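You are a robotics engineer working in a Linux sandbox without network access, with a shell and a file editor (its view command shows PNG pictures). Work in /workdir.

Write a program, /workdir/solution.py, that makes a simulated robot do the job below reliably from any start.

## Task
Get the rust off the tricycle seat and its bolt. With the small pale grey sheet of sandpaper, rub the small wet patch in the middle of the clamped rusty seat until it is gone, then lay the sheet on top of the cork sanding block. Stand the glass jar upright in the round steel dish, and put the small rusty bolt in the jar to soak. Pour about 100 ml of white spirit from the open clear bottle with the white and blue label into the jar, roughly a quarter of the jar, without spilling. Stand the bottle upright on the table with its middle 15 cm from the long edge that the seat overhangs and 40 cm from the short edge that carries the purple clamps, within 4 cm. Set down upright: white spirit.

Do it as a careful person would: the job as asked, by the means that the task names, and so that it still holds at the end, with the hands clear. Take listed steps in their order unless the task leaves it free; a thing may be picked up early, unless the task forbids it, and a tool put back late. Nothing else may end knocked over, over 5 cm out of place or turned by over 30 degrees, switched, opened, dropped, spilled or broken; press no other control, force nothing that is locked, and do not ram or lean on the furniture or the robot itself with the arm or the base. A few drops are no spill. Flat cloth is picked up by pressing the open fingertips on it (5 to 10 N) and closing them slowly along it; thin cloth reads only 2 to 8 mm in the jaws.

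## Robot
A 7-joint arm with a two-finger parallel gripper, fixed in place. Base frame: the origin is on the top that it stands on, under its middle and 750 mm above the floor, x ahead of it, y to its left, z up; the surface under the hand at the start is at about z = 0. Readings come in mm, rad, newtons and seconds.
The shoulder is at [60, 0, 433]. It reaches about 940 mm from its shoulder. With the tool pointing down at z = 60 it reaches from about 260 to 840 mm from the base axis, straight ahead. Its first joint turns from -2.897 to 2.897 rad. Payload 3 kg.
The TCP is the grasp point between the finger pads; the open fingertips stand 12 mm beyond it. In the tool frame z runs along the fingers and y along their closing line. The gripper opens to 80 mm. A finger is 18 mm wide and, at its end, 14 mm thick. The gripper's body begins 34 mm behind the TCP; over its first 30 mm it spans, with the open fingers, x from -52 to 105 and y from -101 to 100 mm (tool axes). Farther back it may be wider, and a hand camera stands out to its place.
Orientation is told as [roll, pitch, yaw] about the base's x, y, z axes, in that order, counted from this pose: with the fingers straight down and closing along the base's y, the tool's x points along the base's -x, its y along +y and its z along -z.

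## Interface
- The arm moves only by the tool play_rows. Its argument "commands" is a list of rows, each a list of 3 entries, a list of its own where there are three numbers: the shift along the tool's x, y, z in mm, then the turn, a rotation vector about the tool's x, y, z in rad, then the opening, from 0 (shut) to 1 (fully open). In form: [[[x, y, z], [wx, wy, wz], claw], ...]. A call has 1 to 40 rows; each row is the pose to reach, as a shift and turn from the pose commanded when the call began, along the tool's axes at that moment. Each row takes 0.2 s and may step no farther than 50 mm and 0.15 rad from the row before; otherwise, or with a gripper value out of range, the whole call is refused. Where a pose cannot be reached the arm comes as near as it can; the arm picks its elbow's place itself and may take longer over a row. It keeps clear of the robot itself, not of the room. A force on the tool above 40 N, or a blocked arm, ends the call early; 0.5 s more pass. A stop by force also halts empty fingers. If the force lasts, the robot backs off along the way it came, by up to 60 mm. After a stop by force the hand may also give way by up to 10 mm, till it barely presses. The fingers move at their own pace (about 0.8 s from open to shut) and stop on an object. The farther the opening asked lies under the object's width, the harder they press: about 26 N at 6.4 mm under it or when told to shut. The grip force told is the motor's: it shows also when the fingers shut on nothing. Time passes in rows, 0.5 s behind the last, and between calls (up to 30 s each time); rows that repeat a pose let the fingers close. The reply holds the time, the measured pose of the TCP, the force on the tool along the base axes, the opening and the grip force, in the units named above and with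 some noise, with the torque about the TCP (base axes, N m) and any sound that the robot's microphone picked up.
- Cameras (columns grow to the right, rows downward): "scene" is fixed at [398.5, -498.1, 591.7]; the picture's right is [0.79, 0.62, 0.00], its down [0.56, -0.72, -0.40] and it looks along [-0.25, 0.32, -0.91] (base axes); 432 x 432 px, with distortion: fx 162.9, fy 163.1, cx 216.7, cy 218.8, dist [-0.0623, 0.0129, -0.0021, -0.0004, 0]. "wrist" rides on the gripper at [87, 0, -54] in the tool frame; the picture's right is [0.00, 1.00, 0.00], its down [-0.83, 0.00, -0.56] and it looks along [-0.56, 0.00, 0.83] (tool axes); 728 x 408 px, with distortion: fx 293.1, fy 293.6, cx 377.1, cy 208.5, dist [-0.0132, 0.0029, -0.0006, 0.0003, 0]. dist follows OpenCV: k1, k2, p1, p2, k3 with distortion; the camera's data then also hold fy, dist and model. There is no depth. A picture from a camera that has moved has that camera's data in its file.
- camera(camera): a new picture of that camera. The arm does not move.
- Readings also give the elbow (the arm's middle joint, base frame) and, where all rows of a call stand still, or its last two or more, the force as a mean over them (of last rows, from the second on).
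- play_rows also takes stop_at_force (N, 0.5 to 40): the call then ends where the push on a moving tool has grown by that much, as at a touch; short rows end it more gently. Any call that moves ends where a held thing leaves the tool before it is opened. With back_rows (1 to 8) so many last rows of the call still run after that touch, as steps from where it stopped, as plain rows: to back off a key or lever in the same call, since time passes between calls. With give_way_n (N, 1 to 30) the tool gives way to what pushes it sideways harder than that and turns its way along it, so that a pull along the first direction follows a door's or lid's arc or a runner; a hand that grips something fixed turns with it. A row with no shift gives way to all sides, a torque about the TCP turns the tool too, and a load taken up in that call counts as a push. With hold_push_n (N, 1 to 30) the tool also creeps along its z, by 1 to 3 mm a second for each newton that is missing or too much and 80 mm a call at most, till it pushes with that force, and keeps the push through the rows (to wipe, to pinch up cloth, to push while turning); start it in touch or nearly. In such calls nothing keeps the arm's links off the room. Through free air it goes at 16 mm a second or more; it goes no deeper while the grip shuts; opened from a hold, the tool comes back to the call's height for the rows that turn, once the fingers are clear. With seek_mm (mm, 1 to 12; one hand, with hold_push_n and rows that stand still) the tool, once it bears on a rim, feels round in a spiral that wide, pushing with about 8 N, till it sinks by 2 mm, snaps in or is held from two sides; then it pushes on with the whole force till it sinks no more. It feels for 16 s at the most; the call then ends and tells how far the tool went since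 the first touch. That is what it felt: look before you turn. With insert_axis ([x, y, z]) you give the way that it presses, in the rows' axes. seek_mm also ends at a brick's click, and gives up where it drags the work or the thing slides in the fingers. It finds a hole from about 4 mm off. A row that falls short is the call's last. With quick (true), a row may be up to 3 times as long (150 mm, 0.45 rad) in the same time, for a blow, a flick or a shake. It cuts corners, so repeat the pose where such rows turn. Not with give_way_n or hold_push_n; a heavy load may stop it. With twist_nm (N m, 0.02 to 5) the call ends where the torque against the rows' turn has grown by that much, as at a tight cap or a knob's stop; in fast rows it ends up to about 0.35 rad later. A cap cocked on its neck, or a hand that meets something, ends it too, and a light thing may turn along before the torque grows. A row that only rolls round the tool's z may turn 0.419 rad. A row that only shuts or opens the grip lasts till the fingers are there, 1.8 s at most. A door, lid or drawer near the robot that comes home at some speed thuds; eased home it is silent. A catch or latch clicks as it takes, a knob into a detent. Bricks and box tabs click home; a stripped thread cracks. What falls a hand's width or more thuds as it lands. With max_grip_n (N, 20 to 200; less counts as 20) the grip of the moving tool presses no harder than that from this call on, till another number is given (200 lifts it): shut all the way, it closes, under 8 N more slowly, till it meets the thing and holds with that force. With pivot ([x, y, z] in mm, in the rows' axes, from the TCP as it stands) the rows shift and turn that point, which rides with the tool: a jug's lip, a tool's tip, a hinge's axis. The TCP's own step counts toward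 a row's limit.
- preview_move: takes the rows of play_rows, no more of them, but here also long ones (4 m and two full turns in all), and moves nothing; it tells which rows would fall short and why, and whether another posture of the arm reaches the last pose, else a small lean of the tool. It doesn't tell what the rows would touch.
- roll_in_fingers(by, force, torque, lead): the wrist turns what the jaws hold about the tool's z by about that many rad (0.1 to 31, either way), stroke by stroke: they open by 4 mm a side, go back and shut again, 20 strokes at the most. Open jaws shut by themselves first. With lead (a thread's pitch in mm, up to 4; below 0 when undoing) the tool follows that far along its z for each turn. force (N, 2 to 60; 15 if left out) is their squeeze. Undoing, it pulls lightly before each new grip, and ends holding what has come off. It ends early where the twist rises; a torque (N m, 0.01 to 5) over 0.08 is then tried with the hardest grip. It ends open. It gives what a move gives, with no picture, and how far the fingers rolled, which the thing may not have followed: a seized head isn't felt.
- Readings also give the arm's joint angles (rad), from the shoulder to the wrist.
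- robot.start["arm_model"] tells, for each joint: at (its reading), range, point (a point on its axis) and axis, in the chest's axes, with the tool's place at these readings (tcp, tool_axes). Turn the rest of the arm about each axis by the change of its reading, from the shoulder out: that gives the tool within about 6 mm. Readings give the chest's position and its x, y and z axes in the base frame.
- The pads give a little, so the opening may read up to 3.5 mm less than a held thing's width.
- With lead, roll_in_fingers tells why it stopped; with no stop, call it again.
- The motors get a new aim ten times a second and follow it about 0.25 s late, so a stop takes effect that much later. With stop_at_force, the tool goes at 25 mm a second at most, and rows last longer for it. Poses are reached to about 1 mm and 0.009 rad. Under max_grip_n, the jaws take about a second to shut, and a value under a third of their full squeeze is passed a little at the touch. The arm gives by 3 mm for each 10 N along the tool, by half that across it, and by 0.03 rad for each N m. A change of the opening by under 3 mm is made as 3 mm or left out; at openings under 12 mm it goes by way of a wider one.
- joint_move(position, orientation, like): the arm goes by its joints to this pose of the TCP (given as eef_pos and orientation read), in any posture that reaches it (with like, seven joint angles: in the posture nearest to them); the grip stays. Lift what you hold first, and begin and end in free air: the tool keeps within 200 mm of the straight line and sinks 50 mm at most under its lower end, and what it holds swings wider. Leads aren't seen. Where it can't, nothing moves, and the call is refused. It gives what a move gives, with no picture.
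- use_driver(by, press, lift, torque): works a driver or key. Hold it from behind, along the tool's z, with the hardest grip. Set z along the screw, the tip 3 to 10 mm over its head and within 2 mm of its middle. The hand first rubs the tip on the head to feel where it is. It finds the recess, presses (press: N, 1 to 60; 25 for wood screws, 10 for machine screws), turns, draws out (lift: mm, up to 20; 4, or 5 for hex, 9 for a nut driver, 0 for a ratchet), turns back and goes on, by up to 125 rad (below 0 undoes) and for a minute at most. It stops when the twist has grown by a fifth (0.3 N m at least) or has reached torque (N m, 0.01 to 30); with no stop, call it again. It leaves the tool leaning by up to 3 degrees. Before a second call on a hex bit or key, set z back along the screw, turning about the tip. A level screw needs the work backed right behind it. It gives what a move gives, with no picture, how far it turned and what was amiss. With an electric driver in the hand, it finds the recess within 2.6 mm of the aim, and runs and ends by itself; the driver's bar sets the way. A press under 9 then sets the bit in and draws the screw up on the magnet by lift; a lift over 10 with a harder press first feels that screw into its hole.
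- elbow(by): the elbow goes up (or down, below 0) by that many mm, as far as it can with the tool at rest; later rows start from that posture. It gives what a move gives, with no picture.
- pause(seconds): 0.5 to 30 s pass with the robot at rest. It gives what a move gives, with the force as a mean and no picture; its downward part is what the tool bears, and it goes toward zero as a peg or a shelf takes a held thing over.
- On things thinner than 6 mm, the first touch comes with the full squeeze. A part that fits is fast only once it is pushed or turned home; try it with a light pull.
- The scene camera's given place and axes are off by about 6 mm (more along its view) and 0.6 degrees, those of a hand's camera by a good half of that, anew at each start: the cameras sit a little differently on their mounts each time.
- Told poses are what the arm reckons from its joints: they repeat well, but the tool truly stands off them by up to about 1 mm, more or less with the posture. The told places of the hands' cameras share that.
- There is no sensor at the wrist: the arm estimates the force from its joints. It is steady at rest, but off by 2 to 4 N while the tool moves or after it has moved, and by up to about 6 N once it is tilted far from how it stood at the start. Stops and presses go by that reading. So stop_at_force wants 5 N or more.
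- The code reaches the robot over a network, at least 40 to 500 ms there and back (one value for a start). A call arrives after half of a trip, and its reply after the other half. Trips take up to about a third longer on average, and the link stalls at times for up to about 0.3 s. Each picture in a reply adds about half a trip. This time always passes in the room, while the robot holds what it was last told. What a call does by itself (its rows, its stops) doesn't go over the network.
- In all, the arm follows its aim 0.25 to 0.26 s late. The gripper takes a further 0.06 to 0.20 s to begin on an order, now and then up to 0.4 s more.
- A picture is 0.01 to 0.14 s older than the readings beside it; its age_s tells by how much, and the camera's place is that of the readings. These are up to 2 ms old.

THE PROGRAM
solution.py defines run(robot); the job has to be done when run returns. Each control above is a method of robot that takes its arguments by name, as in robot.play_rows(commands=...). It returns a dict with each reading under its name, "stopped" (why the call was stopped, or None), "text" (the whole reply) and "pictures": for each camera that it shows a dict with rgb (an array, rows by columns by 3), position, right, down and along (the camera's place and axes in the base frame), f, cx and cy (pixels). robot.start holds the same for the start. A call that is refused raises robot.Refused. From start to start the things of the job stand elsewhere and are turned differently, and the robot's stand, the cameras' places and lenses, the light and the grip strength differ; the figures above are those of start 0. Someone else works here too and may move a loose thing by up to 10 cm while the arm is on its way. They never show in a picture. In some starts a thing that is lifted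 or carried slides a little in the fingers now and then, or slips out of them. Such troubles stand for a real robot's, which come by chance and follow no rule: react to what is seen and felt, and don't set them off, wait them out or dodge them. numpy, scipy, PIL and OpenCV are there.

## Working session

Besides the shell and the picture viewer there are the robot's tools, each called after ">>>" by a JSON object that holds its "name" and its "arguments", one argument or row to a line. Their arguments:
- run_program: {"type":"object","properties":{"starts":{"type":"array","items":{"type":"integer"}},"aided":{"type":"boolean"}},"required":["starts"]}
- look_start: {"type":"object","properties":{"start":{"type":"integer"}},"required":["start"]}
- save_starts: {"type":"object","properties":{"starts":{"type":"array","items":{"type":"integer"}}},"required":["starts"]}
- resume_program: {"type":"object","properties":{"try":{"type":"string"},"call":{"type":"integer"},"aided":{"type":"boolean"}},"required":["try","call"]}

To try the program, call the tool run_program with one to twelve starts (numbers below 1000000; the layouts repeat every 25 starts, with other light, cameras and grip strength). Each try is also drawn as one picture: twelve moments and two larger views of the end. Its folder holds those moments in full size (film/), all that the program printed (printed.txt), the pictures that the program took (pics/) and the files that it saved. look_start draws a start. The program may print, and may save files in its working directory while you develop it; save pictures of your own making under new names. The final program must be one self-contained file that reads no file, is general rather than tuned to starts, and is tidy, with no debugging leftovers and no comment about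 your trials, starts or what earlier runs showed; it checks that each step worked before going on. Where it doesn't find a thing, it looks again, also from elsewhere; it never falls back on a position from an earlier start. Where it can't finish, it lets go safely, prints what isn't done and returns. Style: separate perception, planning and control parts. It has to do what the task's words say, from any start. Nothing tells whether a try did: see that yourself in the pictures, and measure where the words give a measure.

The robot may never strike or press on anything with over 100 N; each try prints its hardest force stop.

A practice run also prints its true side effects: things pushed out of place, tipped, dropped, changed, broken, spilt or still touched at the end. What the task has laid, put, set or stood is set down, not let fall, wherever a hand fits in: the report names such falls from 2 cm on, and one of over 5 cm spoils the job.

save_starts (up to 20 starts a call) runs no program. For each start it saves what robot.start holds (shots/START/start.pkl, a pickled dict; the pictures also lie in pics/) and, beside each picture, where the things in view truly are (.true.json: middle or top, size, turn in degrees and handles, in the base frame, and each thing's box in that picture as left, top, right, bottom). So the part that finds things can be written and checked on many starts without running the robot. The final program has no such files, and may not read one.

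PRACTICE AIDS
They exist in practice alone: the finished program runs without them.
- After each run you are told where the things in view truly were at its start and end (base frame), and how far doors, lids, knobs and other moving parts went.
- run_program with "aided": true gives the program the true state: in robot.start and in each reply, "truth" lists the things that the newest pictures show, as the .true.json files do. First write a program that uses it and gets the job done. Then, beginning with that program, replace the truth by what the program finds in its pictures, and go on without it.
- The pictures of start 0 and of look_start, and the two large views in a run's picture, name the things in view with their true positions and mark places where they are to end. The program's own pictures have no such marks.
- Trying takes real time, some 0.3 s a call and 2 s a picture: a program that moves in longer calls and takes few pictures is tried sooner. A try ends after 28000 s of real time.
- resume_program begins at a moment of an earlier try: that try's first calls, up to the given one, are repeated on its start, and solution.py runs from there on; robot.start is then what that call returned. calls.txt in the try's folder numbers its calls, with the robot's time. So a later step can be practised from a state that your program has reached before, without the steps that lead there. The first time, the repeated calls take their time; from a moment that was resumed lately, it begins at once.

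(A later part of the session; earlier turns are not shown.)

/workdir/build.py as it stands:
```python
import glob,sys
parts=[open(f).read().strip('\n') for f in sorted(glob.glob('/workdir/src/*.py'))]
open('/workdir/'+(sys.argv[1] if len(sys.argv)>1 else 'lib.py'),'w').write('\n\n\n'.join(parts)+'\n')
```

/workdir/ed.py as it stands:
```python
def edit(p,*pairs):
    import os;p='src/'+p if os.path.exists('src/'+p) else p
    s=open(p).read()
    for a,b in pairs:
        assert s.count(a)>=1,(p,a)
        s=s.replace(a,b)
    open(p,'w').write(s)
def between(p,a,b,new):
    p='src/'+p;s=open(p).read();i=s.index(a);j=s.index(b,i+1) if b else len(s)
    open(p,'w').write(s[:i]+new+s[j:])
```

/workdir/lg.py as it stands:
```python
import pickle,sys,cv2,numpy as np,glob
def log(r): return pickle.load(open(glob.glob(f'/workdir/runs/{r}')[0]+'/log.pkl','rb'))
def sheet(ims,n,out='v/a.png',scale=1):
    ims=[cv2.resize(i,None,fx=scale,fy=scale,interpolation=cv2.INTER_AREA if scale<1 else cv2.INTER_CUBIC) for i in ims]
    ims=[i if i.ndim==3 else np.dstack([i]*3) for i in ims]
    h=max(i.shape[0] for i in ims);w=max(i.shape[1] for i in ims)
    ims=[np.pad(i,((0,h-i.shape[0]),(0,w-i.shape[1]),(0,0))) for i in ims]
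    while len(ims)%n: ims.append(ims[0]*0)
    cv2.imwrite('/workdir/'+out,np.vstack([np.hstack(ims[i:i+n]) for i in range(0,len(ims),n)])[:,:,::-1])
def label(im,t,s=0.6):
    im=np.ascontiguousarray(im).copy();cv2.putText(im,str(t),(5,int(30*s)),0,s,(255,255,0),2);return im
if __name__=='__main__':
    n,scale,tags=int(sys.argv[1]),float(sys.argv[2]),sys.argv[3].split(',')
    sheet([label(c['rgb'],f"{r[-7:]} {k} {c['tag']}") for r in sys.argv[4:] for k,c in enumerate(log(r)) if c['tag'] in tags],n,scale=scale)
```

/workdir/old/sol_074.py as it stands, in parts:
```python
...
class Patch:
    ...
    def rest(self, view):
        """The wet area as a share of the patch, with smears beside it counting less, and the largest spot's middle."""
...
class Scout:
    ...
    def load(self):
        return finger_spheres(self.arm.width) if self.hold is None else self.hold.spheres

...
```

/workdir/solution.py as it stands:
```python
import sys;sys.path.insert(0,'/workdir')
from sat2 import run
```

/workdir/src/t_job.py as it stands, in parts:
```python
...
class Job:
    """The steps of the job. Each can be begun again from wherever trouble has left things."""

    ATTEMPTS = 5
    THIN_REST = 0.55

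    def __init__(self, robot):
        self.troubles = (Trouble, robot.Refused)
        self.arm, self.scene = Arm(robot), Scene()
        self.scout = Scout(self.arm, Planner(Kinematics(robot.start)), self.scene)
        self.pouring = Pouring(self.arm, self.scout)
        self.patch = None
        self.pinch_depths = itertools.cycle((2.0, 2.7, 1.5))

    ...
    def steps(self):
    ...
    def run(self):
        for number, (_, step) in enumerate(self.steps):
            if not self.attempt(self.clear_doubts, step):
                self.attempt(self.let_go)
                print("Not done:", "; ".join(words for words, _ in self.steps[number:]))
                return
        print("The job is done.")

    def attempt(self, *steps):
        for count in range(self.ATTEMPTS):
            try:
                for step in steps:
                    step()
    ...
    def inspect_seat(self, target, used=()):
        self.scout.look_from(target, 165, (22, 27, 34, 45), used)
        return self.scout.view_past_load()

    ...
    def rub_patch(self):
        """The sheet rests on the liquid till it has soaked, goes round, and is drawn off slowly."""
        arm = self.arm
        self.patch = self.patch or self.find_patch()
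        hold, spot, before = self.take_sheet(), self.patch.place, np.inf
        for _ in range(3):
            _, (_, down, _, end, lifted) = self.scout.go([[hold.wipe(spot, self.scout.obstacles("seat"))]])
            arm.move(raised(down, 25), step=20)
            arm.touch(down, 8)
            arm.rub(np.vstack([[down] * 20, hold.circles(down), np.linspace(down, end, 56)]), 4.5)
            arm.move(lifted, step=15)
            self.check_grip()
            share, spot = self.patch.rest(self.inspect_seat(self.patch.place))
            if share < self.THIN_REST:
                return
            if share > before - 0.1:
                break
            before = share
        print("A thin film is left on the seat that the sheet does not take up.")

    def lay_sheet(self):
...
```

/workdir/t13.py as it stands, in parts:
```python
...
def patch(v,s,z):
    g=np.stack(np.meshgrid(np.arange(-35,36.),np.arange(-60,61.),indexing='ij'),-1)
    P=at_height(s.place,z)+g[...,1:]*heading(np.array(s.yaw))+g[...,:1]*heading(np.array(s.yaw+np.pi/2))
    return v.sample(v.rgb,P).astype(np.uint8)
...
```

>>> {"name": "run_program", "arguments": {
  "starts": [126,151,176,201,226],
  "aided": true
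}}

```text
start 126: the program ran to its end; ended at 98 s after 27 calls; force stops 2, the hardest at 40 N; side effects: sandpaper is still touched; picture: runs/078_start126/film.png
truly, at the start (base frame, mm): sandpaper middle [460.0, -78.0, 1.0], its own corners [[466.0, -32.0, 0.0], [421.0, -103.0, 0.0], [454.0, -123.0, 0.0], [498.0, -52.0, 0.0]], 100% lying open; sanding block middle [542.0, -146.0, 15.0], turned 105.0 degrees; glass jar middle [370.0, 145.0, 50.0], turned -171.0 degrees; steel parts dish middle [249.0, -40.0, 21.0], turned -48.0 degrees; rusty bolt middle [429.0, -195.0, 15.0], turned -118.0 degrees; white spirit bottle middle [478.0, -260.0, 122.0], turned 165.0 degrees; lamp head middle [300.0, -429.0, 218.0], turned to 0.0 degrees (shut -30.0, open 30.0); lamp button middle [313.0, -417.0, 145.0], slid to -0.0 (shut 0.0, open 4.0); work lamp middle [295.0, -433.0, 142.0], turned 43.0 degrees; cordless drill middle [150.0, -316.0, 146.0], turned -135.0 degrees; battery pack middle [295.0, -433.0, 28.0], turned 43.0 degrees; battery pack middle [170.0, -297.0, 28.0], turned -135.0 degrees; grey primer spray can middle [271.0, -561.0, 90.0], turned -125.0 degrees
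truly, at the end (base frame, mm): sandpaper middle [459.0, -81.0, 6.0], its own corners [[468.0, -43.0, 16.0], [422.0, -94.0, 15.0], [450.0, -120.0, 14.0], [496.0, -68.0, 16.0]], 90% lying open; sanding block middle [542.0, -146.0, 15.0], turned 105.0 degrees; glass jar middle [370.0, 145.0, 50.0], turned -171.0 degrees; steel parts dish middle [249.0, -40.0, 21.0], turned -48.0 degrees; rusty bolt middle [429.0, -195.0, 15.0], turned -118.0 degrees; white spirit bottle middle [478.0, -260.0, 122.0], turned 165.0 degrees; side bar clamp middle [716.0, 55.0, -112.0], turned -122.0 degrees; tricycle seat middle [738.0, -102.0, 8.0], turned -135.0 degrees; side clamp release lever middle [736.0, 88.0, -40.0], turned to -0.0 degrees (shut 0.0, open 12.0); side clamp jaw middle [733.0, 84.0, -72.0], slid to 45.6 (shut 0.0, open 195.0); battery pack middle [170.0, -297.0, 28.0], turned -135.0 degrees; side clamp trigger middle [762.0, 129.0, -93.0], turned to -0.0 degrees (shut 0.0, open 17.0); corner bar clamp middle [835.0, -56.0, -112.0], turned -133.0 degrees; battery pack middle [295.0, -433.0, 28.0], turned 43.0 degrees; work lamp middle [295.0, -433.0, 142.0], turned 43.0 degrees; corner clamp release lever middle [861.0, -28.0, -40.0], turned to -0.0 degrees (shut 0.0, open 12.0)
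truly, parts that move: lamp head turns from -30 (shut) to 30 (open) degrees: 0 at the start, 0 to 0 on the way, 0 at the end; lamp button slides from 0 (shut) to 4 (open) mm: -0 at the start, -0 to -0 on the way, -0 at the end; corner clamp release lever turns from 0 (shut) to 12 (open) degrees: -0 at the start, -0 to -0 on the way, -0 at the end; corner clamp jaw slides from 0 (shut) to 195 (open) mm: 45.6 at the start, 45.6 to 45.6 on the way, 45.6 at the end; side clamp release lever turns from 0 (shut) to 12 (open) degrees: -0 at the start, -0 to -0 on the way, -0 at the end; side clamp jaw slides from 0 (shut) to 195 (open) mm: 45.6 at the start, 45.6 to 45.6 on the way, 45.6 at the end; corner clamp trigger turns from 0 (shut) to 17 (open) degrees: -0 at the start, -0 to -0 on the way, -0 at the end; side clamp trigger turns from 0 (shut) to 17 (open) degrees: -0 at the start, -0 to -0 on the way, -0 at the end

start 151: the program ran to its end; ended at 98 s after 28 calls; force stops 1, the hardest at 40 N; side effects: sandpaper is still touched; picture: runs/078_start151/film.png
truly, at the start (base frame, mm): sandpaper middle [460.0, -78.0, 1.0], its own corners [[466.0, -32.0, 0.0], [421.0, -103.0, 0.0], [453.0, -123.0, 0.0], [498.0, -52.0, 0.0]], 100% lying open; sanding block middle [542.0, -146.0, 15.0], turned 104.0 degrees; glass jar middle [370.0, 145.0, 50.0], turned -171.0 degrees; steel parts dish middle [249.0, -40.0, 21.0], turned -48.0 degrees; rusty bolt middle [429.0, -195.0, 15.0], turned -118.0 degrees; white spirit bottle middle [478.0, -260.0, 122.0], turned 165.0 degrees; lamp head middle [300.0, -429.0, 218.0], turned to 0.0 degrees (shut -30.0, open 30.0); lamp button middle [313.0, -417.0, 145.0], slid to -0.0 (shut 0.0,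 open 4.0); cordless drill middle [150.0, -316.0, 146.0], turned -135.0 degrees; work lamp middle [295.0, -433.0, 142.0], turned 43.0 degrees; grey primer can cap middle [271.0, -561.0, 186.0], turned -125.0 degrees; cordless drill wire brush middle [48.0, -419.0, 202.0], turned to 0.0 degrees (shut 0.0, open 360.0); battery pack middle [295.0, -433.0, 28.0], turned 43.0 degrees; red paint can cap middle [214.0, -624.0, 186.0], turned -150.0 degrees
truly, at the end (base frame, mm): sandpaper middle [461.0, -74.0, 6.0], its own corners [[455.0, -112.0, 17.0], [496.0, -58.0, 15.0], [465.0, -35.0, 17.0], [426.0, -88.0, 16.0]], 92% lying open; sanding block middle [542.0, -146.0, 15.0], turned 104.0 degrees; glass jar middle [370.0, 145.0, 50.0], turned -171.0 degrees; steel parts dish middle [249.0, -40.0, 21.0], turned -48.0 degrees; side bar clamp middle [716.0, 55.0, -112.0], turned -122.0 degrees; tricycle seat middle [738.0, -102.0, 8.0], turned -135.0 degrees; side clamp release lever middle [736.0, 88.0, -40.0], turned to -0.0 degrees (shut 0.0, open 12.0); side clamp jaw middle [733.0, 83.0, -72.0], slid to 45.6 (shut 0.0, open 195.0); battery pack middle [170.0, -297.0, 28.0], turned -135.0 degrees; side clamp trigger middle [762.0, 129.0, -93.0], turned to -0.0 degrees (shut 0.0, open 17.0); corner bar clamp middle [835.0, -56.0, -112.0], turned -133.0 degrees; battery pack middle [295.0, -433.0, 28.0], turned 43.0 degrees; work lamp middle [295.0, -433.0, 142.0], turned 43.0 degrees; corner clamp release lever middle [861.0, -28.0, -40.0], turned to -0.0 degrees (shut 0.0, open 12.0); cordless drill middle [150.0, -316.0, 146.0], turned -135.0 degrees; corner clamp jaw middle [858.0, -32.0, -72.0], slid to 45.6 (shut 0.0, open 195.0)
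truly, parts that move: lamp head turns from -30 (shut) to 30 (open) degrees: 0 at the start, 0 to 0 on the way, 0 at the end; lamp button slides from 0 (shut) to 4 (open) mm: -0 at the start, -0 to -0 on the way, -0 at the end; cordless drill wire brush turns from 0 (shut) to 360 (open) degrees: 0 at the start, 0 to 0 on the way, 0 at the end; corner clamp release lever turns from 0 (shut) to 12 (open) degrees: -0 at the start, -0 to -0 on the way, -0 at the end; corner clamp jaw slides from 0 (shut) to 195 (open) mm: 45.6 at the start, 45.6 to 45.6 on the way, 45.6 at the end; side clamp release lever turns from 0 (shut) to 12 (open) degrees: -0 at the start, -0 to -0 on the way, -0 at the end; side clamp jaw slides from 0 (shut) to 195 (open) mm: 45.6 at the start, 45.6 to 45.6 on the way, 45.6 at the end; corner clamp trigger turns from 0 (shut) to 17 (open) degrees: -0 at the start, -0 to -0 on the way, -0 at the end

start 176: the program ran to its end; ended at 31 s after 7 calls; force stops 0; side effects: none; picture: runs/078_start176/film.png
truly, at the start (base frame, mm): sandpaper middle [460.0, -78.0, 1.0], its own corners [[466.0, -32.0, 0.0], [421.0, -103.0, 0.0], [454.0, -123.0, 0.0], [498.0, -52.0, 0.0]], 100% lying open; sanding block middle [542.0, -146.0, 15.0], turned 105.0 degrees; glass jar middle [370.0, 145.0, 50.0], turned -171.0 degrees; steel parts dish middle [249.0, -40.0, 21.0], turned -48.0 degrees; rusty bolt middle [429.0, -195.0, 15.0], turned -118.0 degrees; white spirit bottle middle [478.0, -260.0, 122.0], turned 165.0 degrees; lamp head middle [300.0, -429.0, 218.0], turned to 0.0 degrees (shut -30.0, open 30.0); cordless drill middle [150.0, -316.0, 146.0], turned -135.0 degrees; work lamp middle [295.0, -433.0, 142.0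], turned 43.0 degrees; tricycle seat middle [738.0, -102.0, 8.0], turned -135.0 degrees
truly, at the end (base frame, mm): sandpaper middle [445.0, -73.0, 1.0], its own corners [[451.0, -27.0, 0.0], [407.0, -98.0, 0.0], [439.0, -118.0, 0.0], [483.0, -47.0, 0.0]], 100% lying open; sanding block middle [542.0, -146.0, 15.0], turned 105.0 degrees; glass jar middle [370.0, 145.0, 50.0], turned -171.0 degrees; steel parts dish middle [249.0, -40.0, 21.0], turned -48.0 degrees; rusty bolt middle [429.0, -195.0, 15.0], turned -118.0 degrees; white spirit bottle middle [478.0, -260.0, 122.0], turned 165.0 degrees; side bar clamp middle [715.0, 55.0, -112.0], turned -122.0 degrees; tricycle seat middle [738.0, -102.0, 8.0], turned -135.0 degrees; side clamp release lever middle [736.0, 88.0, -40.0], turned to -0.0 degrees (shut 0.0, open 12.0); side clamp jaw middle [733.0, 84.0, -72.0], slid to 45.6 (shut 0.0, open 195.0); battery pack middle [170.0, -297.0, 28.0], turned -135.0 degrees; battery pack middle [295.0, -433.0, 28.0], turned 43.0 degrees; side clamp trigger middle [762.0, 129.0, -93.0], turned to -0.0 degrees (shut 0.0, open 17.0); cordless drill middle [150.0, -316.0, 146.0], turned -135.0 degrees; work lamp middle [295.0, -433.0, 142.0], turned 43.0 degrees; corner bar clamp middle [835.0, -56.0, -112.0], turned -133.0 degrees
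truly, parts that move: lamp head turns from -30 (shut) to 30 (open) degrees: 0 at the start, 0 to 0 on the way, 0 at the end; corner clamp release lever turns from 0 (shut) to 12 (open) degrees: -0 at the start, -0 to -0 on the way, -0 at the end; corner clamp jaw slides from 0 (shut) to 195 (open) mm: 45.6 at the start, 45.6 to 45.6 on the way, 45.6 at the end; side clamp release lever turns from 0 (shut) to 12 (open) degrees: -0 at the start, -0 to -0 on the way, -0 at the end; side clamp jaw slides from 0 (shut) to 195 (open) mm: 45.6 at the start, 45.6 to 45.6 on the way, 45.6 at the end; corner clamp trigger turns from 0 (shut) to 17 (open) degrees: -0 at the start, -0 to -0 on the way, -0 at the end; side clamp trigger turns from 0 (shut) to 17 (open) degrees: -0 at the start, -0 to -0 on the way, -0 at the end

start 201: the program ran to its end; ended at 149 s after 41 calls; force stops 0; side effects: sandpaper is still touched; picture: runs/078_start201/film.png
truly, at the start (base frame, mm): sandpaper middle [460.0, -78.0, 1.0], its own corners [[466.0, -32.0, 0.0], [421.0, -103.0, 0.0], [454.0, -123.0, 0.0], [498.0, -52.0, 0.0]], 100% lying open; sanding block middle [542.0, -146.0, 15.0], turned 105.0 degrees; glass jar middle [370.0, 145.0, 50.0], turned -171.0 degrees; steel parts dish middle [249.0, -40.0, 21.0], turned -48.0 degrees; rusty bolt middle [429.0, -195.0, 15.0], turned -118.0 degrees; white spirit bottle middle [478.0, -260.0, 122.0], turned 165.0 degrees; lamp head middle [300.0, -429.0, 218.0], turned to 0.0 degrees (shut -30.0, open 30.0); lamp button middle [313.0, -417.0, 145.0], slid to -0.0 (shut 0.0, open 4.0); work lamp middle [295.0, -433.0, 142.0], turned 43.0 degrees; cordless drill middle [150.0, -316.0, 146.0], turned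 -135.0 degrees; grey primer can cap middle [271.0, -561.0, 186.0], turned -125.0 degrees; battery pack middle [295.0, -433.0, 28.0], turned 43.0 degrees; grey primer spray can middle [271.0, -561.0, 90.0], turned -125.0 degrees; red paint can cap middle [214.0, -624.0, 186.0], turned -150.0 degrees; battery pack middle [170.0, -297.0, 28.0], turned -135.0 degrees
truly, at the end (base frame, mm): sandpaper middle [732.0, -162.0, 104.0], its own corners [[750.0, -144.0, 107.0], [735.0, -138.0, 108.0], [722.0, -160.0, 81.0], [740.0, -168.0, 83.0]], 23% lying open; sanding block middle [542.0, -146.0, 15.0], turned 105.0 degrees; glass jar middle [370.0, 145.0, 50.0], turned -171.0 degrees; steel parts dish middle [249.0, -40.0, 21.0], turned -48.0 degrees; white spirit bottle middle [478.0, -260.0, 122.0], turned 165.0 degrees; tricycle seat middle [738.0, -102.0, 8.0], turned -135.0 degrees; corner bar clamp middle [835.0, -56.0, -112.0], turned -133.0 degrees; corner clamp jaw middle [858.0, -32.0, -72.0], slid to 45.6 (shut 0.0, open 195.0); side bar clamp middle [716.0, 55.0, -112.0], turned -122.0 degrees; side clamp release lever middle [736.0, 88.0, -40.0], turned to -0.0 degrees (shut 0.0, open 12.0); side clamp jaw middle [733.0, 84.0, -72.0], slid to 45.6 (shut 0.0, open 195.0); corner clamp trigger middle [895.0, 8.0, -93.0], turned to -0.0 degrees (shut 0.0, open 17.0); side clamp trigger middle [762.0, 129.0, -93.0], turned to -0.0 degrees (shut 0.0, open 17.0)
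truly, parts that move: lamp head turns from -30 (shut) to 30 (open) degrees: 0 at the start, 0 to 0 on the way, 0 at the end; lamp button slides from 0 (shut) to 4 (open) mm: -0 at the start, -0 to -0 on the way, -0 at the end; corner clamp jaw slides from 0 (shut) to 195 (open) mm: 45.6 at the start, 45.6 to 45.6 on the way, 45.6 at the end; side clamp release lever turns from 0 (shut) to 12 (open) degrees: -0 at the start, -0 to -0 on the way, -0 at the end; side clamp jaw slides from 0 (shut) to 195 (open) mm: 45.6 at the start, 45.6 to 45.6 on the way, 45.6 at the end; corner clamp trigger turns from 0 (shut) to 17 (open) degrees: -0 at the start, -0 to -0 on the way, -0 at the end; side clamp trigger turns from 0 (shut) to 17 (open) degrees: -0 at the start, -0 to -0 on the way, -0 at the end

start 226: the program ran to its end; ended at 183 s after 44 calls; force stops 0; side effects: sandpaper is still touched; picture: runs/078_start226/film.png
truly, at the start (base frame, mm): sandpaper middle [460.0, -78.0, 1.0], its own corners [[466.0, -32.0, 0.0], [421.0, -103.0, 0.0], [453.0, -123.0, 0.0], [498.0, -52.0, 0.0]], 100% lying open; sanding block middle [542.0, -146.0, 15.0], turned 104.0 degrees; glass jar middle [370.0, 145.0, 50.0], turned -171.0 degrees; steel parts dish middle [249.0, -40.0, 21.0], turned -48.0 degrees; rusty bolt middle [429.0, -195.0, 15.0], turned -118.0 degrees; white spirit bottle middle [478.0, -260.0, 122.0], turned 165.0 degrees; lamp head middle [300.0, -429.0, 218.0], turned to 0.0 degrees (shut -30.0, open 30.0); lamp button middle [313.0, -417.0, 145.0], slid to -0.0 (shut 0.0, open 4.0); cordless drill middle [150.0, -316.0, 146.0], turned -135.0 degrees; work lamp middle [295.0, -433.0, 142.0], turned 43.0 degrees;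 grey primer can cap middle [271.0, -561.0, 186.0], turned -125.0 degrees; cordless drill wire brush middle [48.0, -419.0, 202.0], turned to 0.0 degrees (shut 0.0, open 360.0); battery pack middle [295.0, -433.0, 28.0], turned 43.0 degrees
truly, at the end (base frame, mm): sandpaper middle [733.0, -159.0, 97.0], its own corners [[717.0, -154.0, 73.0], [748.0, -171.0, 76.0], [760.0, -146.0, 102.0], [725.0, -134.0, 104.0]], 40% lying open; sanding block middle [542.0, -146.0, 15.0], turned 104.0 degrees; glass jar middle [370.0, 145.0, 50.0], turned -171.0 degrees; steel parts dish middle [249.0, -40.0, 21.0], turned -48.0 degrees; white spirit bottle middle [478.0, -260.0, 122.0], turned 165.0 degrees; tricycle seat middle [738.0, -102.0, 8.0], turned -135.0 degrees; corner bar clamp middle [835.0, -56.0, -112.0], turned -133.0 degrees; corner clamp release lever middle [861.0, -28.0, -40.0], turned to -0.0 degrees (shut 0.0, open 12.0); corner clamp jaw middle [858.0, -32.0, -72.0], slid to 45.6 (shut 0.0, open 195.0); side bar clamp middle [716.0, 55.0, -112.0], turned -122.0 degrees; side clamp release lever middle [736.0, 88.0, -40.0], turned to -0.0 degrees (shut 0.0, open 12.0); side clamp jaw middle [733.0, 83.0, -72.0], slid to 45.6 (shut 0.0, open 195.0); corner clamp trigger middle [895.0, 7.0, -93.0], turned to -0.0 degrees (shut 0.0, open 17.0); side clamp trigger middle [762.0, 129.0, -93.0], turned to -0.0 degrees (shut 0.0, open 17.0)
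truly, parts that move: lamp head turns from -30 (shut) to 30 (open) degrees: 0 at the start, 0 to 0 on the way, 0 at the end; lamp button slides from 0 (shut) to 4 (open) mm: -0 at the start, -0 to -0 on the way, -0 at the end; cordless drill wire brush turns from 0 (shut) to 360 (open) degrees: 0 at the start, 0 to 0 on the way, 0 at the end; corner clamp release lever turns from 0 (shut) to 12 (open) degrees: -0 at the start, -0 to -0 on the way, -0 at the end; corner clamp jaw slides from 0 (shut) to 195 (open) mm: 45.6 at the start, 45.6 to 45.6 on the way, 45.6 at the end; side clamp release lever turns from 0 (shut) to 12 (open) degrees: -0 at the start, -0 to -0 on the way, -0 at the end; side clamp jaw slides from 0 (shut) to 195 (open) mm: 45.6 at the start, 45.6 to 45.6 on the way, 45.6 at the end; corner clamp trigger turns from 0 (shut) to 17 (open) degrees: -0 at the start, -0 to -0 on the way, -0 at the end
```

```bash
cd /workdir && cp old/sol_074.py solution.py && cat > sv.py <<'E'
"""sv.py RUN: seat_*.npy and snap_*.png of a rig run"""
import sys,glob,numpy as np,cv2
from lg import sheet,label
rows=[]
for run in sorted(glob.glob(f'runs/{sys.argv[1]}*')):
    row=[]
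    for f in sorted(glob.glob(run+'/seat_*.npy')+glob.glob(run+'/snap_*.png'),key=lambda f:f.split('/')[-1][5:7]):
        if f.endswith('npy'): r=np.load(f).astype(np.float32);r=(r/np.percentile(r,99)*230).clip(0,255).astype(np.uint8)
        else: r=cv2.resize(cv2.imread(f)[128:408,237:517,::-1],(200,200))
        row.append(label(r,run[-3:]+' '+f.split('_')[-1][:-4],0.5))
    if row: rows.append(row)
n=max(map(len,rows));sheet([np.hstack(r+[r[0]*0]*(n-len(r))) for r in rows],1)
E
python sv.py 078; for r in runs/078*; do echo $r; grep -v -i "^ *File\|^    " $r/dev.txt | cut -c1-140 | tail -8; done
```

```text
runs/078_start126
r1 0.36 [  8. -10.]
Traceback (most recent call last):
lib.Trouble: pressing was stopped: stopped in row 4: the force on the tool passed its limit at 40 N (the readings are from after the stop); 

runs/078_start151
r1 0.35 [  6. -15.]
Traceback (most recent call last):
lib.Trouble: pressing was stopped: stopped in row 5: the force on the tool passed its limit at 40 N (the readings are from after the stop); 

runs/078_start176
Traceback (most recent call last):
lib.Trouble: the sheet is not in the fingers

runs/078_start201
repinch width 2.2
r1 0.79 [1. 7.]
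r2 0.73 [6. 6.]
runs/078_start226
repinch width 2.2
r1 0.59 [  3. -20.]
r2 0.60 [-12.   7.]
```

View /workdir/v/a.png

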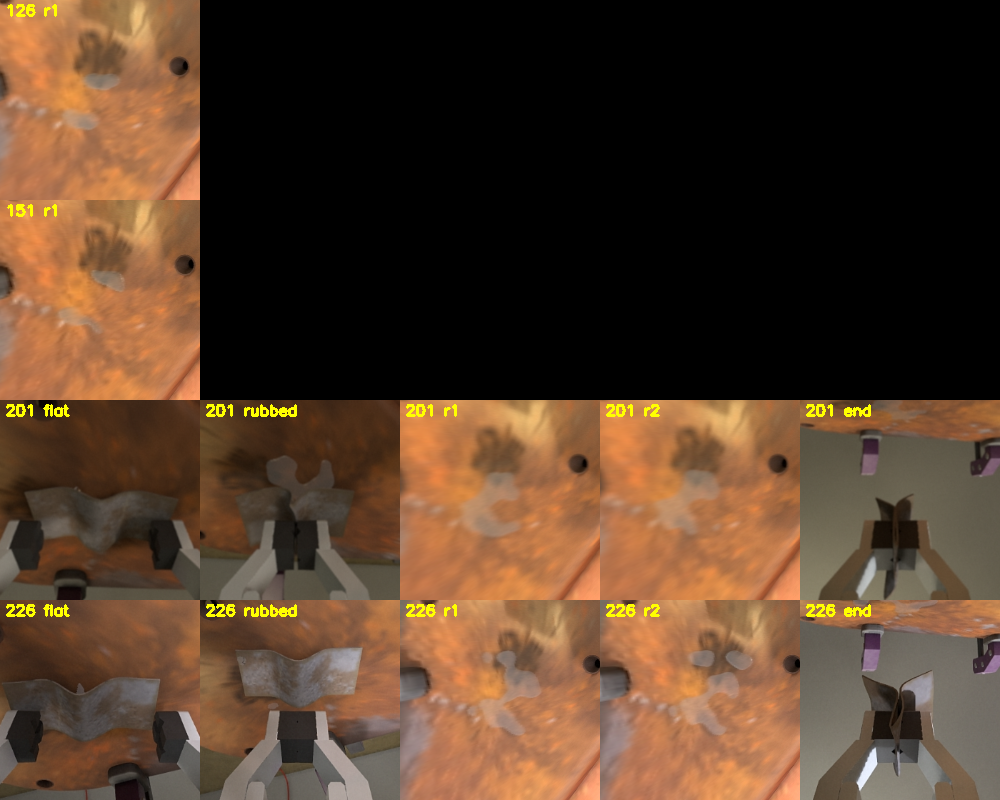

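```bash
cd /workdir && ls runs | grep "^03[89]\|^040"; ls *.py | tr '\n' ' '; echo; for r in runs/039*; do echo == $r; ls $r | tr '\n' ' '; echo; grep -v -i "^ *File\|^    " $r/dev.txt 2>/dev/null | cut -c1-160 | tail -12; done; cat wipe.py
```

```text
038_start43
038_start68
039_start43
039_start68
040_start118
040_start18
040_start43
040_start68
040_start93
bolts.py build.py cl.py crop.py crops.py dev.py dev2.py dev3.py devrun.py ed.py feas.py geo.py jl.py lg.py lib.py lip.py liq.py liqv.py lv.py mock.py mock2.py mock2b.py mock3.py mock_hooks.py mont.py mv.py nj.py nw.py pch.py pinch.py pinch2.py pinch3.py pinch4.py pinch5.py pinch6.py pv.py pv2.py ratio.py rs.py rs2.py sat.py sat2.py satv.py shc.py solution.py sprag.py strip.py sv.py t1.py t10.py t11.py t12.py t13.py t14.py t15.py t16.py t17.py t18.py t19.py t2.py t20.py t21.py t3.py t4.py t5.py t6.py t7.py t8.py t9.py tab.py tab2.py tb.py tb2.py tb3.py tb4.py tg.py tg2.py tg3.py tg4.py tgv.py tl.py tsv.py ver.py ver2.py wipe.py 
== runs/039_start43
calls.txt dev.txt film film.png log noway.pkl pics printed.txt solution.py 
  plan approach way0 J mark 1.17 lean 90 8s
held bottle w 68.8 grip 36.9 t 24.2
  plan go way0  mark -0.29 lean 90 1s
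#0 gauge [665.0, 0.42] [16.  -2.   9.4] [ 0.4 -3. ] w 68.8 tilt 70.0 true (array([23.2,  1.1,  4.6]), 70)
  touch -4.7 w 68.8
  choose raised NoWay('there is no clear way for the arm') in pick/approach/go
  pick raised NoWay('there is no clear way for the arm') in 
Traceback (most recent call last):
lib.NoWay: there is no clear way for the arm

== runs/039_start68
calls.txt dev.txt film film.png log pics printed.txt solution.py 
held bottle w 71.1 grip 20.7 t 23.8
  plan go way0  mark -0.29 lean 90 1s
#3 gauge [142.5, 0.61] [18.7  0.5  3.3] [-0.2 -0.3] w 71.1 tilt 86.0 true (array([21.2, -0.2,  4.8]), 86)
  touch -1.7 w 71.1
  plan approach way0  mark 0.14 lean 0 0s
  touch 1.6 w 50.2
held sheet w 2.3 grip 21.8 t 108.4
  touch 1.9 w 2.3
  touch 2.0 w 2.3
  touch 2.0 w 2.3
  touch 2.6 w 2.3
  touch 1.7 w 2.3
"""wipe experiment rig on layout 18"""
from devrun import *
import devrun
class Rig:
    def __init__(s,robot,folder='032_start18'):
        s.job=job=make(robot);st=pickle.load(open(f'/workdir/runs/{folder}/before_rub_patch.pkl','rb'));vars(job.scene).update(st['scene']);job.scene.mount=np.zeros(6)
        s.arm,s.scout=job.arm,job.scout;s.W,s.yaw,th,fx=world(S);job.scout.find=lambda n,p:job.scene.things[n];job.patch=s.P(0,0)
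        job.scene.things['sheet']=replace(job.scene.things['sheet'],place=s.W(-440,0,0));s.lookpose=None
    def P(s,x,y): return s.W(-619+x,239+y,16)
    def inspect_seat(s,els=(22,)):
        s.scout.look_from(s.P(0,0),165,els);return s.scout.view()
    def over(s,hold,spot,yaw=None):
        st=hold.wipe(spot,s.scout.obstacles('seat'));k=np.arange(0,36,3)
        if yaw is not None: k=k[np.abs(np.sin(st.routes[k,0,3]-s.yaw-yaw))<0.27]
        st=replace(st,routes=st.routes[k][:,:2],costs=0.0);return s.scout.go([[st]])[1][1]
    def land(s,down,force=5.0,dwell=2.0):
        s.arm.move(raised(down,25),step=20);s.arm.touch(down,8);s.arm.press([s.arm.pose]*max(int(dwell*5),1),force)
    def slide(s,path,force=5.0):
        for part in np.array_split(path,(len(path)+39)//40):
            part=part.copy();part[:,2]=s.arm.place[2];s.arm.press(part,force)
    def line(s,a,b,speed): return np.linspace(a,b,int(np.linalg.norm((b-a)[:3])/speed*5)+2)[1:]
    def d(s,ang,r=1.0): return heading(s.yaw+ang*DEG)*r
    def lift(s): s.arm.move(raised(s.arm.pose,60),step=15)
    def sheet(s,hold): return s.job.pick([hold],lambda h:[])
def guarded(f):
    def run(robot):
        try: f(robot)
        except Exception: note(traceback.format_exc());raise
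    return run
def wet_map(r,view):
    o=Overhead([view],Grid(r.P(0,0),60,1.0));look=blur(o.fused(SEAT_TOP+1,wet_look)[0],1.2);rad=np.linalg.norm(o.grid.xy-r.P(0,0)[:2],axis=2)
    look=look-np.median(look[(rad>28)&(rad<40)])
    if not hasattr(r,'level'): r.level=np.median(look[rad<10])
    cells=ndimage.binary_opening((look>0.55*r.level)&(rad<32),np.ones((3,3)));lab,n=ndimage.label(cells)
    if not n: return 0,r.P(0,0)
    big=lab==1+np.bincount(lab.ravel())[1:].argmax();note('area',cells.sum(),'big',big.sum());return cells.sum(),at_height(o.grid.xy[big].mean(0),16)
```

```bash
cd /workdir && cat runs/039_start68/solution.py; echo -------; cat runs/040_start18/solution.py; for r in runs/040*; do echo == $r; grep "area" $r/dev.txt | awk '{printf "%s ", $2}'; echo; done; echo; cat runs/038_start68/solution.py; ls runs/039_start68/pics | wc -l; cat pv2.py
```

```text
import sys;sys.path.insert(0,"/workdir")
from wipe import *
@guarded
def run(robot):
    r=Rig(robot);arm=r.arm;h=SheetHold();V=S//25;job=r.job;sc=job.scene
    spot=np.array([400.,110,0]);fake=Solid(spot,20,10);home=sc.things['bottle'].place.copy()
    job.line_up=lambda h,g:g
    hold=job.pick([BottleHold()],lambda h:[h.pour(fake,sc.obstacles('bottle'))])
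    _,route=r.scout.go([[hold.pour(fake,sc.obstacles('bottle')),hold.put(home,sc.obstacles('bottle'))]])
    p=job.pouring;p.path=PourPath(hold,fake,route[0,3],np.sign(route[1,5]-route[0,5]),r.scout.obstacles())
    full,_=p.gauge(np.array([70,77,82,86])*DEG,50,700)
    p.tip(tilt_keeping(full,2.0));p.tip(tilt_keeping(full-(0,4,9)[V],3.0),0.0025);arm.pause(2.0);p.tip(0.0)
    job.set_down(r.scout.go([[hold.put(home,sc.obstacles('bottle'))]])[1])
    def puddle(): r.scout.look_from(spot,200,(42,));return r.scout.view()
    def ref():
        st=Stage(np.array([[pose([450,330,250],0.6)]]),r.scout.obstacles(),0.0,h.spheres);r.scout.go([[st]]);r.scout.view()
    puddle()
    r.sheet(h);ref()
    down=r.over(h,r.P(0,0));r.land(down,5,2);r.lift();ref();r.inspect_seat()
    down=r.over(h,r.P(0,0));r.land(down,5,2);r.slide(r.line(down,shifted(down,heading(down[3])*54),7));r.lift();ref();r.inspect_seat()
    down=r.over(h,r.P(0,0));r.land(down,5,2);r.slide(r.line(down,shifted(down,heading(down[3])*-54),4));r.lift();ref();r.inspect_seat()
    for k in range(2):
        st=h.put(spot,r.scout.obstacles());st=replace(st,routes=st.routes[:,:3],load_after=None)
        down=r.scout.go([[st]])[1][2];r.land(down,5,8);r.lift();ref();puddle()
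-------
import sys;sys.path.insert(0,"/workdir")
from wipe import *
@guarded
def run(robot):
    r=Rig(robot);arm=r.arm;V=S//25;h=SheetHold((0,-35,-50,0,0,20)[V]*DEG)
    _,spot=wet_map(r,r.inspect_seat())
    r.job.pick([h],lambda h:[h.wipe(spot,r.scout.obstacles('sheet','seat'))])
    for k in range(6):
        down=r.over(h,spot);r.land(down,5,2)
        if k==0:
            t=np.linspace(0,4*np.pi,60);r.slide(np.array([shifted(down,heading(a)*10*min(1,a/2,(4*np.pi-a)/2)) for a in t]))
        sign=(1,-1)[k%2]
        if V==3:
            arm.move(raised(arm.pose,22),step=0.3);r.lift()
        elif V==4:
            r.slide(r.line(down,shifted(down,heading(down[3]+np.pi/2)*sign*54),5));r.lift()
        else:
            r.slide(r.line(down,shifted(down,heading(down[3])*sign*54),5));r.lift()
        _,spot=wet_map(r,r.inspect_seat())
== runs/040_start118
1043 507 600 638 751 826 846 
== runs/040_start18
1107 651 529 697 677 659 650 
== runs/040_start43
1047 550 853 986 781 1206 589 
== runs/040_start68
1208 563 669 842 881 883 808 
== runs/040_start93
1044 559 586 708 828 808 746 

import sys;sys.path.insert(0,"/workdir")
from wipe import *
@guarded
def run(robot):
    r=Rig(robot);arm=r.arm;h=SheetHold();V=S//25
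    r.inspect_seat()
    arm.grip(0.0)
    down=r.over(h,r.P(0,-8));r.land(down,4.0,1.0)
    r.slide(r.line(down,shifted(down,r.d(-100,60)),(0,6,20,60)[V]),4.0);r.lift()
    r.inspect_seat();arm.pause(10);r.inspect_seat()
    r.sheet(h)
    down=r.over(h,r.P(-10,-66),90*DEG);r.land(down);r.lift()
    r.inspect_seat()
    down=r.over(h,r.P(-7,-50),90*DEG);r.land(down);r.lift()
    r.inspect_seat()
36
"""pv2.py RUN COLS SCALE n... : montage of saved pics"""
import sys,glob,cv2
from lg import sheet,label
run=glob.glob(f'/workdir/runs/{sys.argv[1]}*')[0]
sheet([label(cv2.imread(f'{run}/pics/{int(k):03d}_wrist.png')[:,:,::-1],k) for k in sys.argv[4:]],int(sys.argv[2]),scale=float(sys.argv[3]))
```

```bash
cd /workdir && ls runs/039_start68/pics | grep png | tr '\n' ' '; python - <<'E'
import glob,cv2
from lg import sheet,label
fs=sorted(glob.glob('runs/039_start68/pics/*wrist.png'))
ims=[label(cv2.imread(f)[60:408,180:560,::-1],f.split('/')[-1][:3]) for f in fs[5:]]
sheet(ims,4,scale=0.9)
E
```

```text
000_scene.png 000_wrist.png 018_wrist.png 022_wrist.png 025_wrist.png 029_wrist.png 046_wrist.png 058_wrist.png 068_wrist.png 070_wrist.png 080_wrist.png 083_wrist.png 094_wrist.png 096_wrist.png 105_wrist.png 107_wrist.png 116_wrist.png 118_wrist.png 
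```

View /workdir/v/a.png

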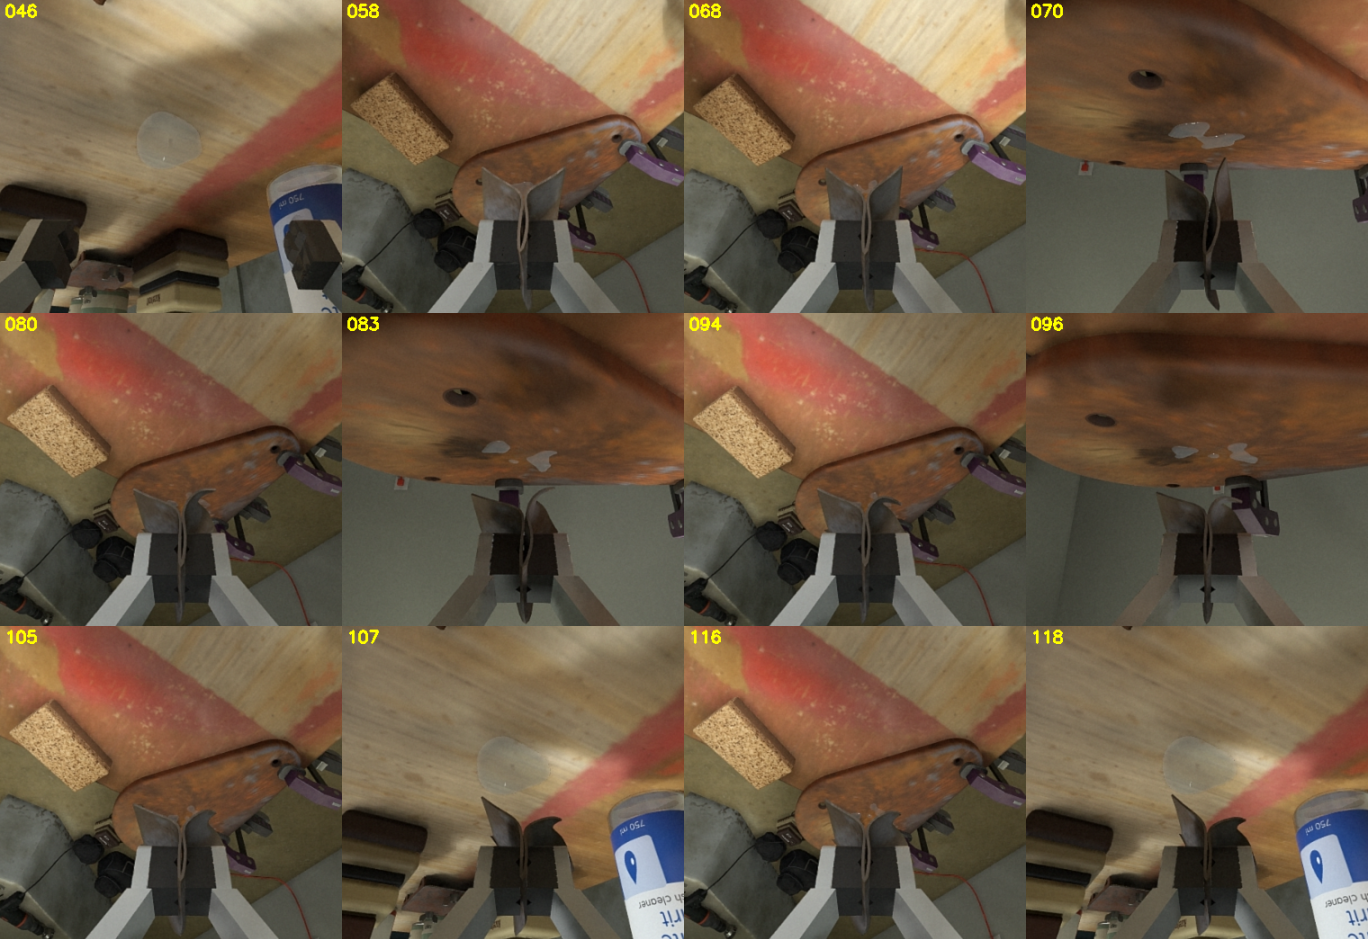

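```bash
cd /workdir && python - <<'E'
from ed import edit
edit('src/t_job.py',
('''    THIN_REST = 0.55
''','''    DRY, THIN_REST = 0.05, 0.55
'''),
('''        self.patch = None
        self.pinch_depths''','''        self.patch, self.wet_share = None, 0.0
        self.pinch_depths'''),
('''                print("Not done:", "; ".join(words for words, _ in self.steps[number:]))
                return
        print("The job is done.")
''','''                print("Not done:", "; ".join(words for words, _ in self.steps[number:]))
                break
        else:
            print("All steps are carried out.")
        if self.wet_share > self.DRY:
            print(f"Left on the seat: wet spots that the soaked sheet does not take up, "
                  f"about {self.wet_share:.0%} of the patch's area.")
'''),
('''        """The sheet rests on the liquid till it has soaked, goes round, and is drawn off slowly."""
''','''        """The sheet soaks, goes round and is drawn off slowly; once it is full, more rubbing would only smear."""
'''),
('''            share, spot = self.patch.rest(self.inspect_seat(self.patch.place))
            if share < self.THIN_REST:
                return
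            if share > before - 0.1:
                break
            before = share
        print("A thin film is left on the seat that the sheet does not take up.")
''','''            self.wet_share, spot = self.patch.rest(self.inspect_seat(self.patch.place))
            if self.wet_share < self.THIN_REST or self.wet_share > before - 0.1:
                break
            before = self.wet_share
'''))
E
python build.py && python build.py solution.py && diff old/sol_074.py solution.py; grep -n "#" solution.py | grep -v "# ---" | head -60; awk 'length>120' solution.py | wc -l; python -m pyflakes solution.py 2>&1 | head
```

```text
2122c2122
<     THIN_REST = 0.55
---
>     DRY, THIN_REST = 0.05, 0.55
2129c2129
<         self.patch = None
---
>         self.patch, self.wet_share = None, 0.0
2147,2148c2147,2152
<                 return
<         print("The job is done.")
---
>                 break
>         else:
>             print("All steps are carried out.")
>         if self.wet_share > self.DRY:
>             print(f"Left on the seat: wet spots that the soaked sheet does not take up, "
>                   f"about {self.wet_share:.0%} of the patch's area.")
2317c2321
<         """The sheet rests on the liquid till it has soaked, goes round, and is drawn off slowly."""
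---
>         """The sheet soaks, goes round and is drawn off slowly; once it is full, more rubbing would only smear."""
2328,2331c2332,2333
<             share, spot = self.patch.rest(self.inspect_seat(self.patch.place))
<             if share < self.THIN_REST:
<                 return
<             if share > before - 0.1:
---
>             self.wet_share, spot = self.patch.rest(self.inspect_seat(self.patch.place))
>             if self.wet_share < self.THIN_REST or self.wet_share > before - 0.1:
2333,2334c2335
<             before = share
<         print("A thin film is left on the seat that the sheet does not take up.")
---
>             before = self.wet_share
101:# The job and the sizes of its things
155:# Perception
1045:# Planning
1196:    # Spheres by their offsets along the fifth and sixth joint's axes, or the second's, and their radii.
1200:    # The robot keeps its gripper a good way off its own trunk.
1768:# Control
1932:    # From the long edge, from the short edge, and the least height to look from.
0
python3.13: No module named pyflakes
```

```bash
cd /workdir && cat src/a_head.py src/s_scout.py; sed -n '/def stand_bottle/,$p' src/t_job.py; sed -n '1,/def pour_once/p' src/t_job.py
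```

```text
"""Rubs the wet patch off the tricycle seat and puts its bolt to soak in white spirit.

Perception makes out the bench and its things from pictures of the wrist camera, planning chooses holds, routes and
postures, and control drives the arm through the steps of the job and checks each of them.
Lengths are in mm, angles in rad, forces in N and volumes in ml; places are in the robot's base frame.
"""
import copy
import itertools
import warnings
from contextlib import suppress
from dataclasses import dataclass, field, replace
from functools import cached_property, partial

import cv2
import numpy as np
from scipy import ndimage
from scipy.optimize import brentq, least_squares
from scipy.spatial.transform import Rotation

UP = np.array([0.0, 0.0, 1.0])
TOOL_DOWN = np.diag([-1.0, 1.0, -1.0])
DEG = np.pi / 180


class Trouble(Exception):
    """A step did not work."""


class NoWay(Trouble):
    """The arm cannot get there."""


class FellShort(Trouble):
    """The arm did not get where it was sent."""


class Lost(Trouble):
    """A thing is nowhere to be seen."""


def unit(v):
    v = np.asarray(v, float)
    return v / np.linalg.norm(v, axis=-1, keepdims=True)


def rotvec(matrix):
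    return Rotation.from_matrix(matrix).as_rotvec()


def heading(angle):
    return np.stack([np.cos(angle), np.sin(angle), np.zeros_like(angle)], -1)


def bearing(v):
    v = np.asarray(v, float)
    return np.arctan2(v[..., 1], v[..., 0])


def wrap(angle):
    return (angle + np.pi) % (2 * np.pi) - np.pi


def at_height(point, z):
    return np.array([point[0], point[1], z], float)


def apart(a, b):
    """Horizontal distance."""
    return float(np.hypot(a[0] - b[0], a[1] - b[1]))


def around(count):
    return np.arange(count) * 2 * np.pi / count


def cylinder(radius, heights):
    """Points round the z axis."""
    return np.vstack([heading(around(16)) * radius + UP * z for z in heights])


def pose(place, yaw, lean=0.0, roll=0.0):
    """A tool pose: the fingers lean from straight down toward yaw, and are rolled about themselves."""
    return np.array([*place, yaw, lean, roll], float)


def axes_of(poses):
    angles = np.asarray(poses, float)[..., 3:]
    flat = angles.reshape(-1, 3) * [1, -1, 1] + [0, np.pi, 0]
    return Rotation.from_euler("ZYZ", flat).as_matrix().reshape(*angles.shape, 3)


def shifted(tool_pose, shift):
    return tool_pose + np.r_[shift, 0, 0, 0]


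def raised(tool_pose, height):
    return shifted(tool_pose, UP * height)
class Scout:
    """Moves the hand's camera about till the scene is made out, and brings the hand to things."""

    LOOKS = {"bottle": (130, 270), "dish": (20, 260), "jar": (70, 220), "block": (30, 210), "sheet": (0, 190),
             "bolt": (15, 190)}
    # From the long edge, from the short edge, and the least height to look from.
    TOUR = [(140, 370, 280), (140, 620, 400), (400, 620, 400), (470, 380, 280), (470, 130, 280)]

    def __init__(self, arm, planner, scene):
        self.arm, self.planner, self.scene = arm, planner, scene
        self.hold = None
        self.turns = itertools.cycle(np.array([0, 60, -60, 120, -120, 180]) * DEG)

    @property
    def load(self):
        return finger_spheres(self.arm.width) if self.hold is None else self.hold.spheres

    def obstacles(self, *but):
        return self.scene.obstacles(*but, self.hold and self.hold.NAME)

    def view(self):
        view = View(self.arm.picture(), self.arm.place, self.arm.axes, self.arm.width)
        view.correct(self.scene.mount)
        return view

    def view_past_load(self):
        view = self.view()
        if self.hold:
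            view.hide(view.at_hand(self.hold.bulk))
        return view

    def go(self, ways):
        """Brings the hand to the beginning of the best route; returns the way's index and that route."""
        for _ in range(4):
            way, plan = self.planner.choose(self.arm.pose, self.arm.joints, ways)
            if self.arm.enter(plan, **(self.hold.PACE if self.hold else {})):
                return way, plan.route
            self.planner.refused.append(plan.entry)
        raise NoWay("the robot refuses the postures that lead there")

    def can_go(self, ways):
        try:
            return bool(self.planner.choose(self.arm.pose, self.arm.joints, ways))
        except NoWay:
            return False

    def views_along(self, ways):
        """A view from each pose of a route, if the arm can get there."""
        try:
            _, route = self.go(ways)
        except NoWay:
            return []
        views = [self.view_past_load()]
        for tool_pose in route[1:]:
            self.arm.move(tool_pose)
            views.append(self.view_past_load())
        return views

    def tour(self):
        """Stereo pairs of views of the seat and all over the bench next to it, from other sides each time."""
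        scene, turn, pairs = self.scene, next(self.turns), []
        for target, lowest in [(scene.seat.place, 280), *((scene.corner.spot(*spot), z) for *spot, z in self.TOUR)]:
            yaw, heights = bearing(target - scene.corner.work_area) + turn, np.arange(lowest, 401, 60)
            pairs.append(self.views_along(stereo_look(target, yaw, heights, self.obstacles())))
        return [pair for pair in pairs if pair]

    def survey(self):
        scene = self.scene
        scene.add(self.views_along(panorama(self.arm.place)))
        scene.sketch(self.arm.place)
        for turn in np.array([-60, 60, 180]) * DEG:
            scene.add(self.views_along(stereo_look(scene.middle, outward(scene.middle) + turn, [400], [])))
        scene.build()
        for _ in range(3):
            for pair in self.tour():
                scene.add(pair)
            if scene.build():
                return
        raise Trouble("the seat and the bench's edges are not to be made out")

    def look_from(self, target, distance, elevations=(56, 42, 28), used=()):
        self.go(near_look(target, distance, elevations, self.obstacles(), self.load, used, 14 * DEG * bool(self.hold)))

    def find(self, name, near):
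        """Looks for a thing round a place, from where the hand is and past what it holds."""
        return self.scene.look_for(name, self.view_past_load(), near)

    def places_to_search(self, name):
        """Where a thing was last seen, to be looked at from two sides, and then what a new tour suggests."""
        yield from [self.scene.things[name].place] * 2
        yield from self.scene.guesses(name, self.tour())

    def locate(self, name):
        """Looks for a thing from near by till it is found."""
        self.scene.unsure.add(name)
        if self.hold and self.hold.UPRIGHT:
            raise Trouble(f"the {name} is not to be seen past the {self.hold.NAME}")
        height, distance = self.LOOKS[name]
        for place in self.places_to_search(name):
            try:
                self.look_from(place + UP * height, distance, used=[self.arm.angles[0]])
            except NoWay:
                continue
            if self.find(name, place):
                return self.scene.things[name]
        raise Lost(f"the {name} is not to be seen")

    def see(self, name):
        """Finds a thing again: from where the hand is, or else from elsewhere."""
        return self.find(name, self.scene.things[name].place) or self.locate(name)

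    def approach(self, name, ways_to):
        """Goes to where a route to a thing begins, and fits the route to what is seen from there."""
        for _ in range(5):
            planned = self.scene.things[name]
            try:
                way, route = self.go(ways_to(planned))
            except NoWay:
                self.scene.unsure.add(name)
                raise
            seen = self.find(name, planned.place)
            if seen is None:
                self.locate(name)
            elif (np.linalg.norm(seen.place - planned.place) < 10 and abs(seen.top - planned.top) < 1
                  and abs(np.sin(seen.yaw - planned.yaw)) < 0.12):
                return way, shifted(route, seen.place - planned.place)
        raise Trouble(f"the {name} is not where it is looked for")
    def stand_bottle(self):
        hold = self.pick(BottleHold.all(), self.bottle_stages)
        self.set_down(self.scout.go([self.bottle_stages(hold)])[1])
        if apart(self.scout.see("bottle").place, self.scene.bottle_goal) > GOAL_TOLERANCE:
            raise Trouble("the bottle does not stand at its place")


def run(robot):
    Job(robot).run()
class Pouring:
    """Tips the held bottle over the jar, and tells from the shore line in it how much has run out."""

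    VOLUMES = np.arange(2.5, 700, 2.5)
    CLEAR_SHORE = 0.5

    def __init__(self, arm, scout):
        self.arm, self.scout = arm, scout
        self.full = self.left = self.lay_path = None
        self.tilt, self.head = 0.0, 3.0

    def tip(self, tilt, turn=0.06):
        waypoints, self.tilt = self.lay_path().between(self.tilt, tilt), tilt
        self.arm.move(waypoints, step=15, turn=turn)

    def gauge(self, tilts, least, most):
        """The volume in the bottle and how clearly it shows; the tilts end before one at which it would run out."""
        hold, evidences = self.scout.hold, []
        volumes = self.VOLUMES[(self.VOLUMES >= least) & (self.VOLUMES <= most)]
        volume, clearness = 0.0, 0.0
        for tilt in tilts:
            if len(evidences) > 1 and clearness > self.CLEAR_SHORE and volume > Liquid(tilt).kept(1.0):
                break
            self.tip(tilt)
            self.arm.pause(1.0)
            view = self.scout.view()
            hold.refit(view)
            evidences.append(shore_evidence(view, hold.bottle, volumes))
            evidence = np.mean(evidences, 0)
            volume, clearness = volumes[evidence.argmax()], evidence.max()
        return volume, clearness

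    def pour_once(self, wanted):
```

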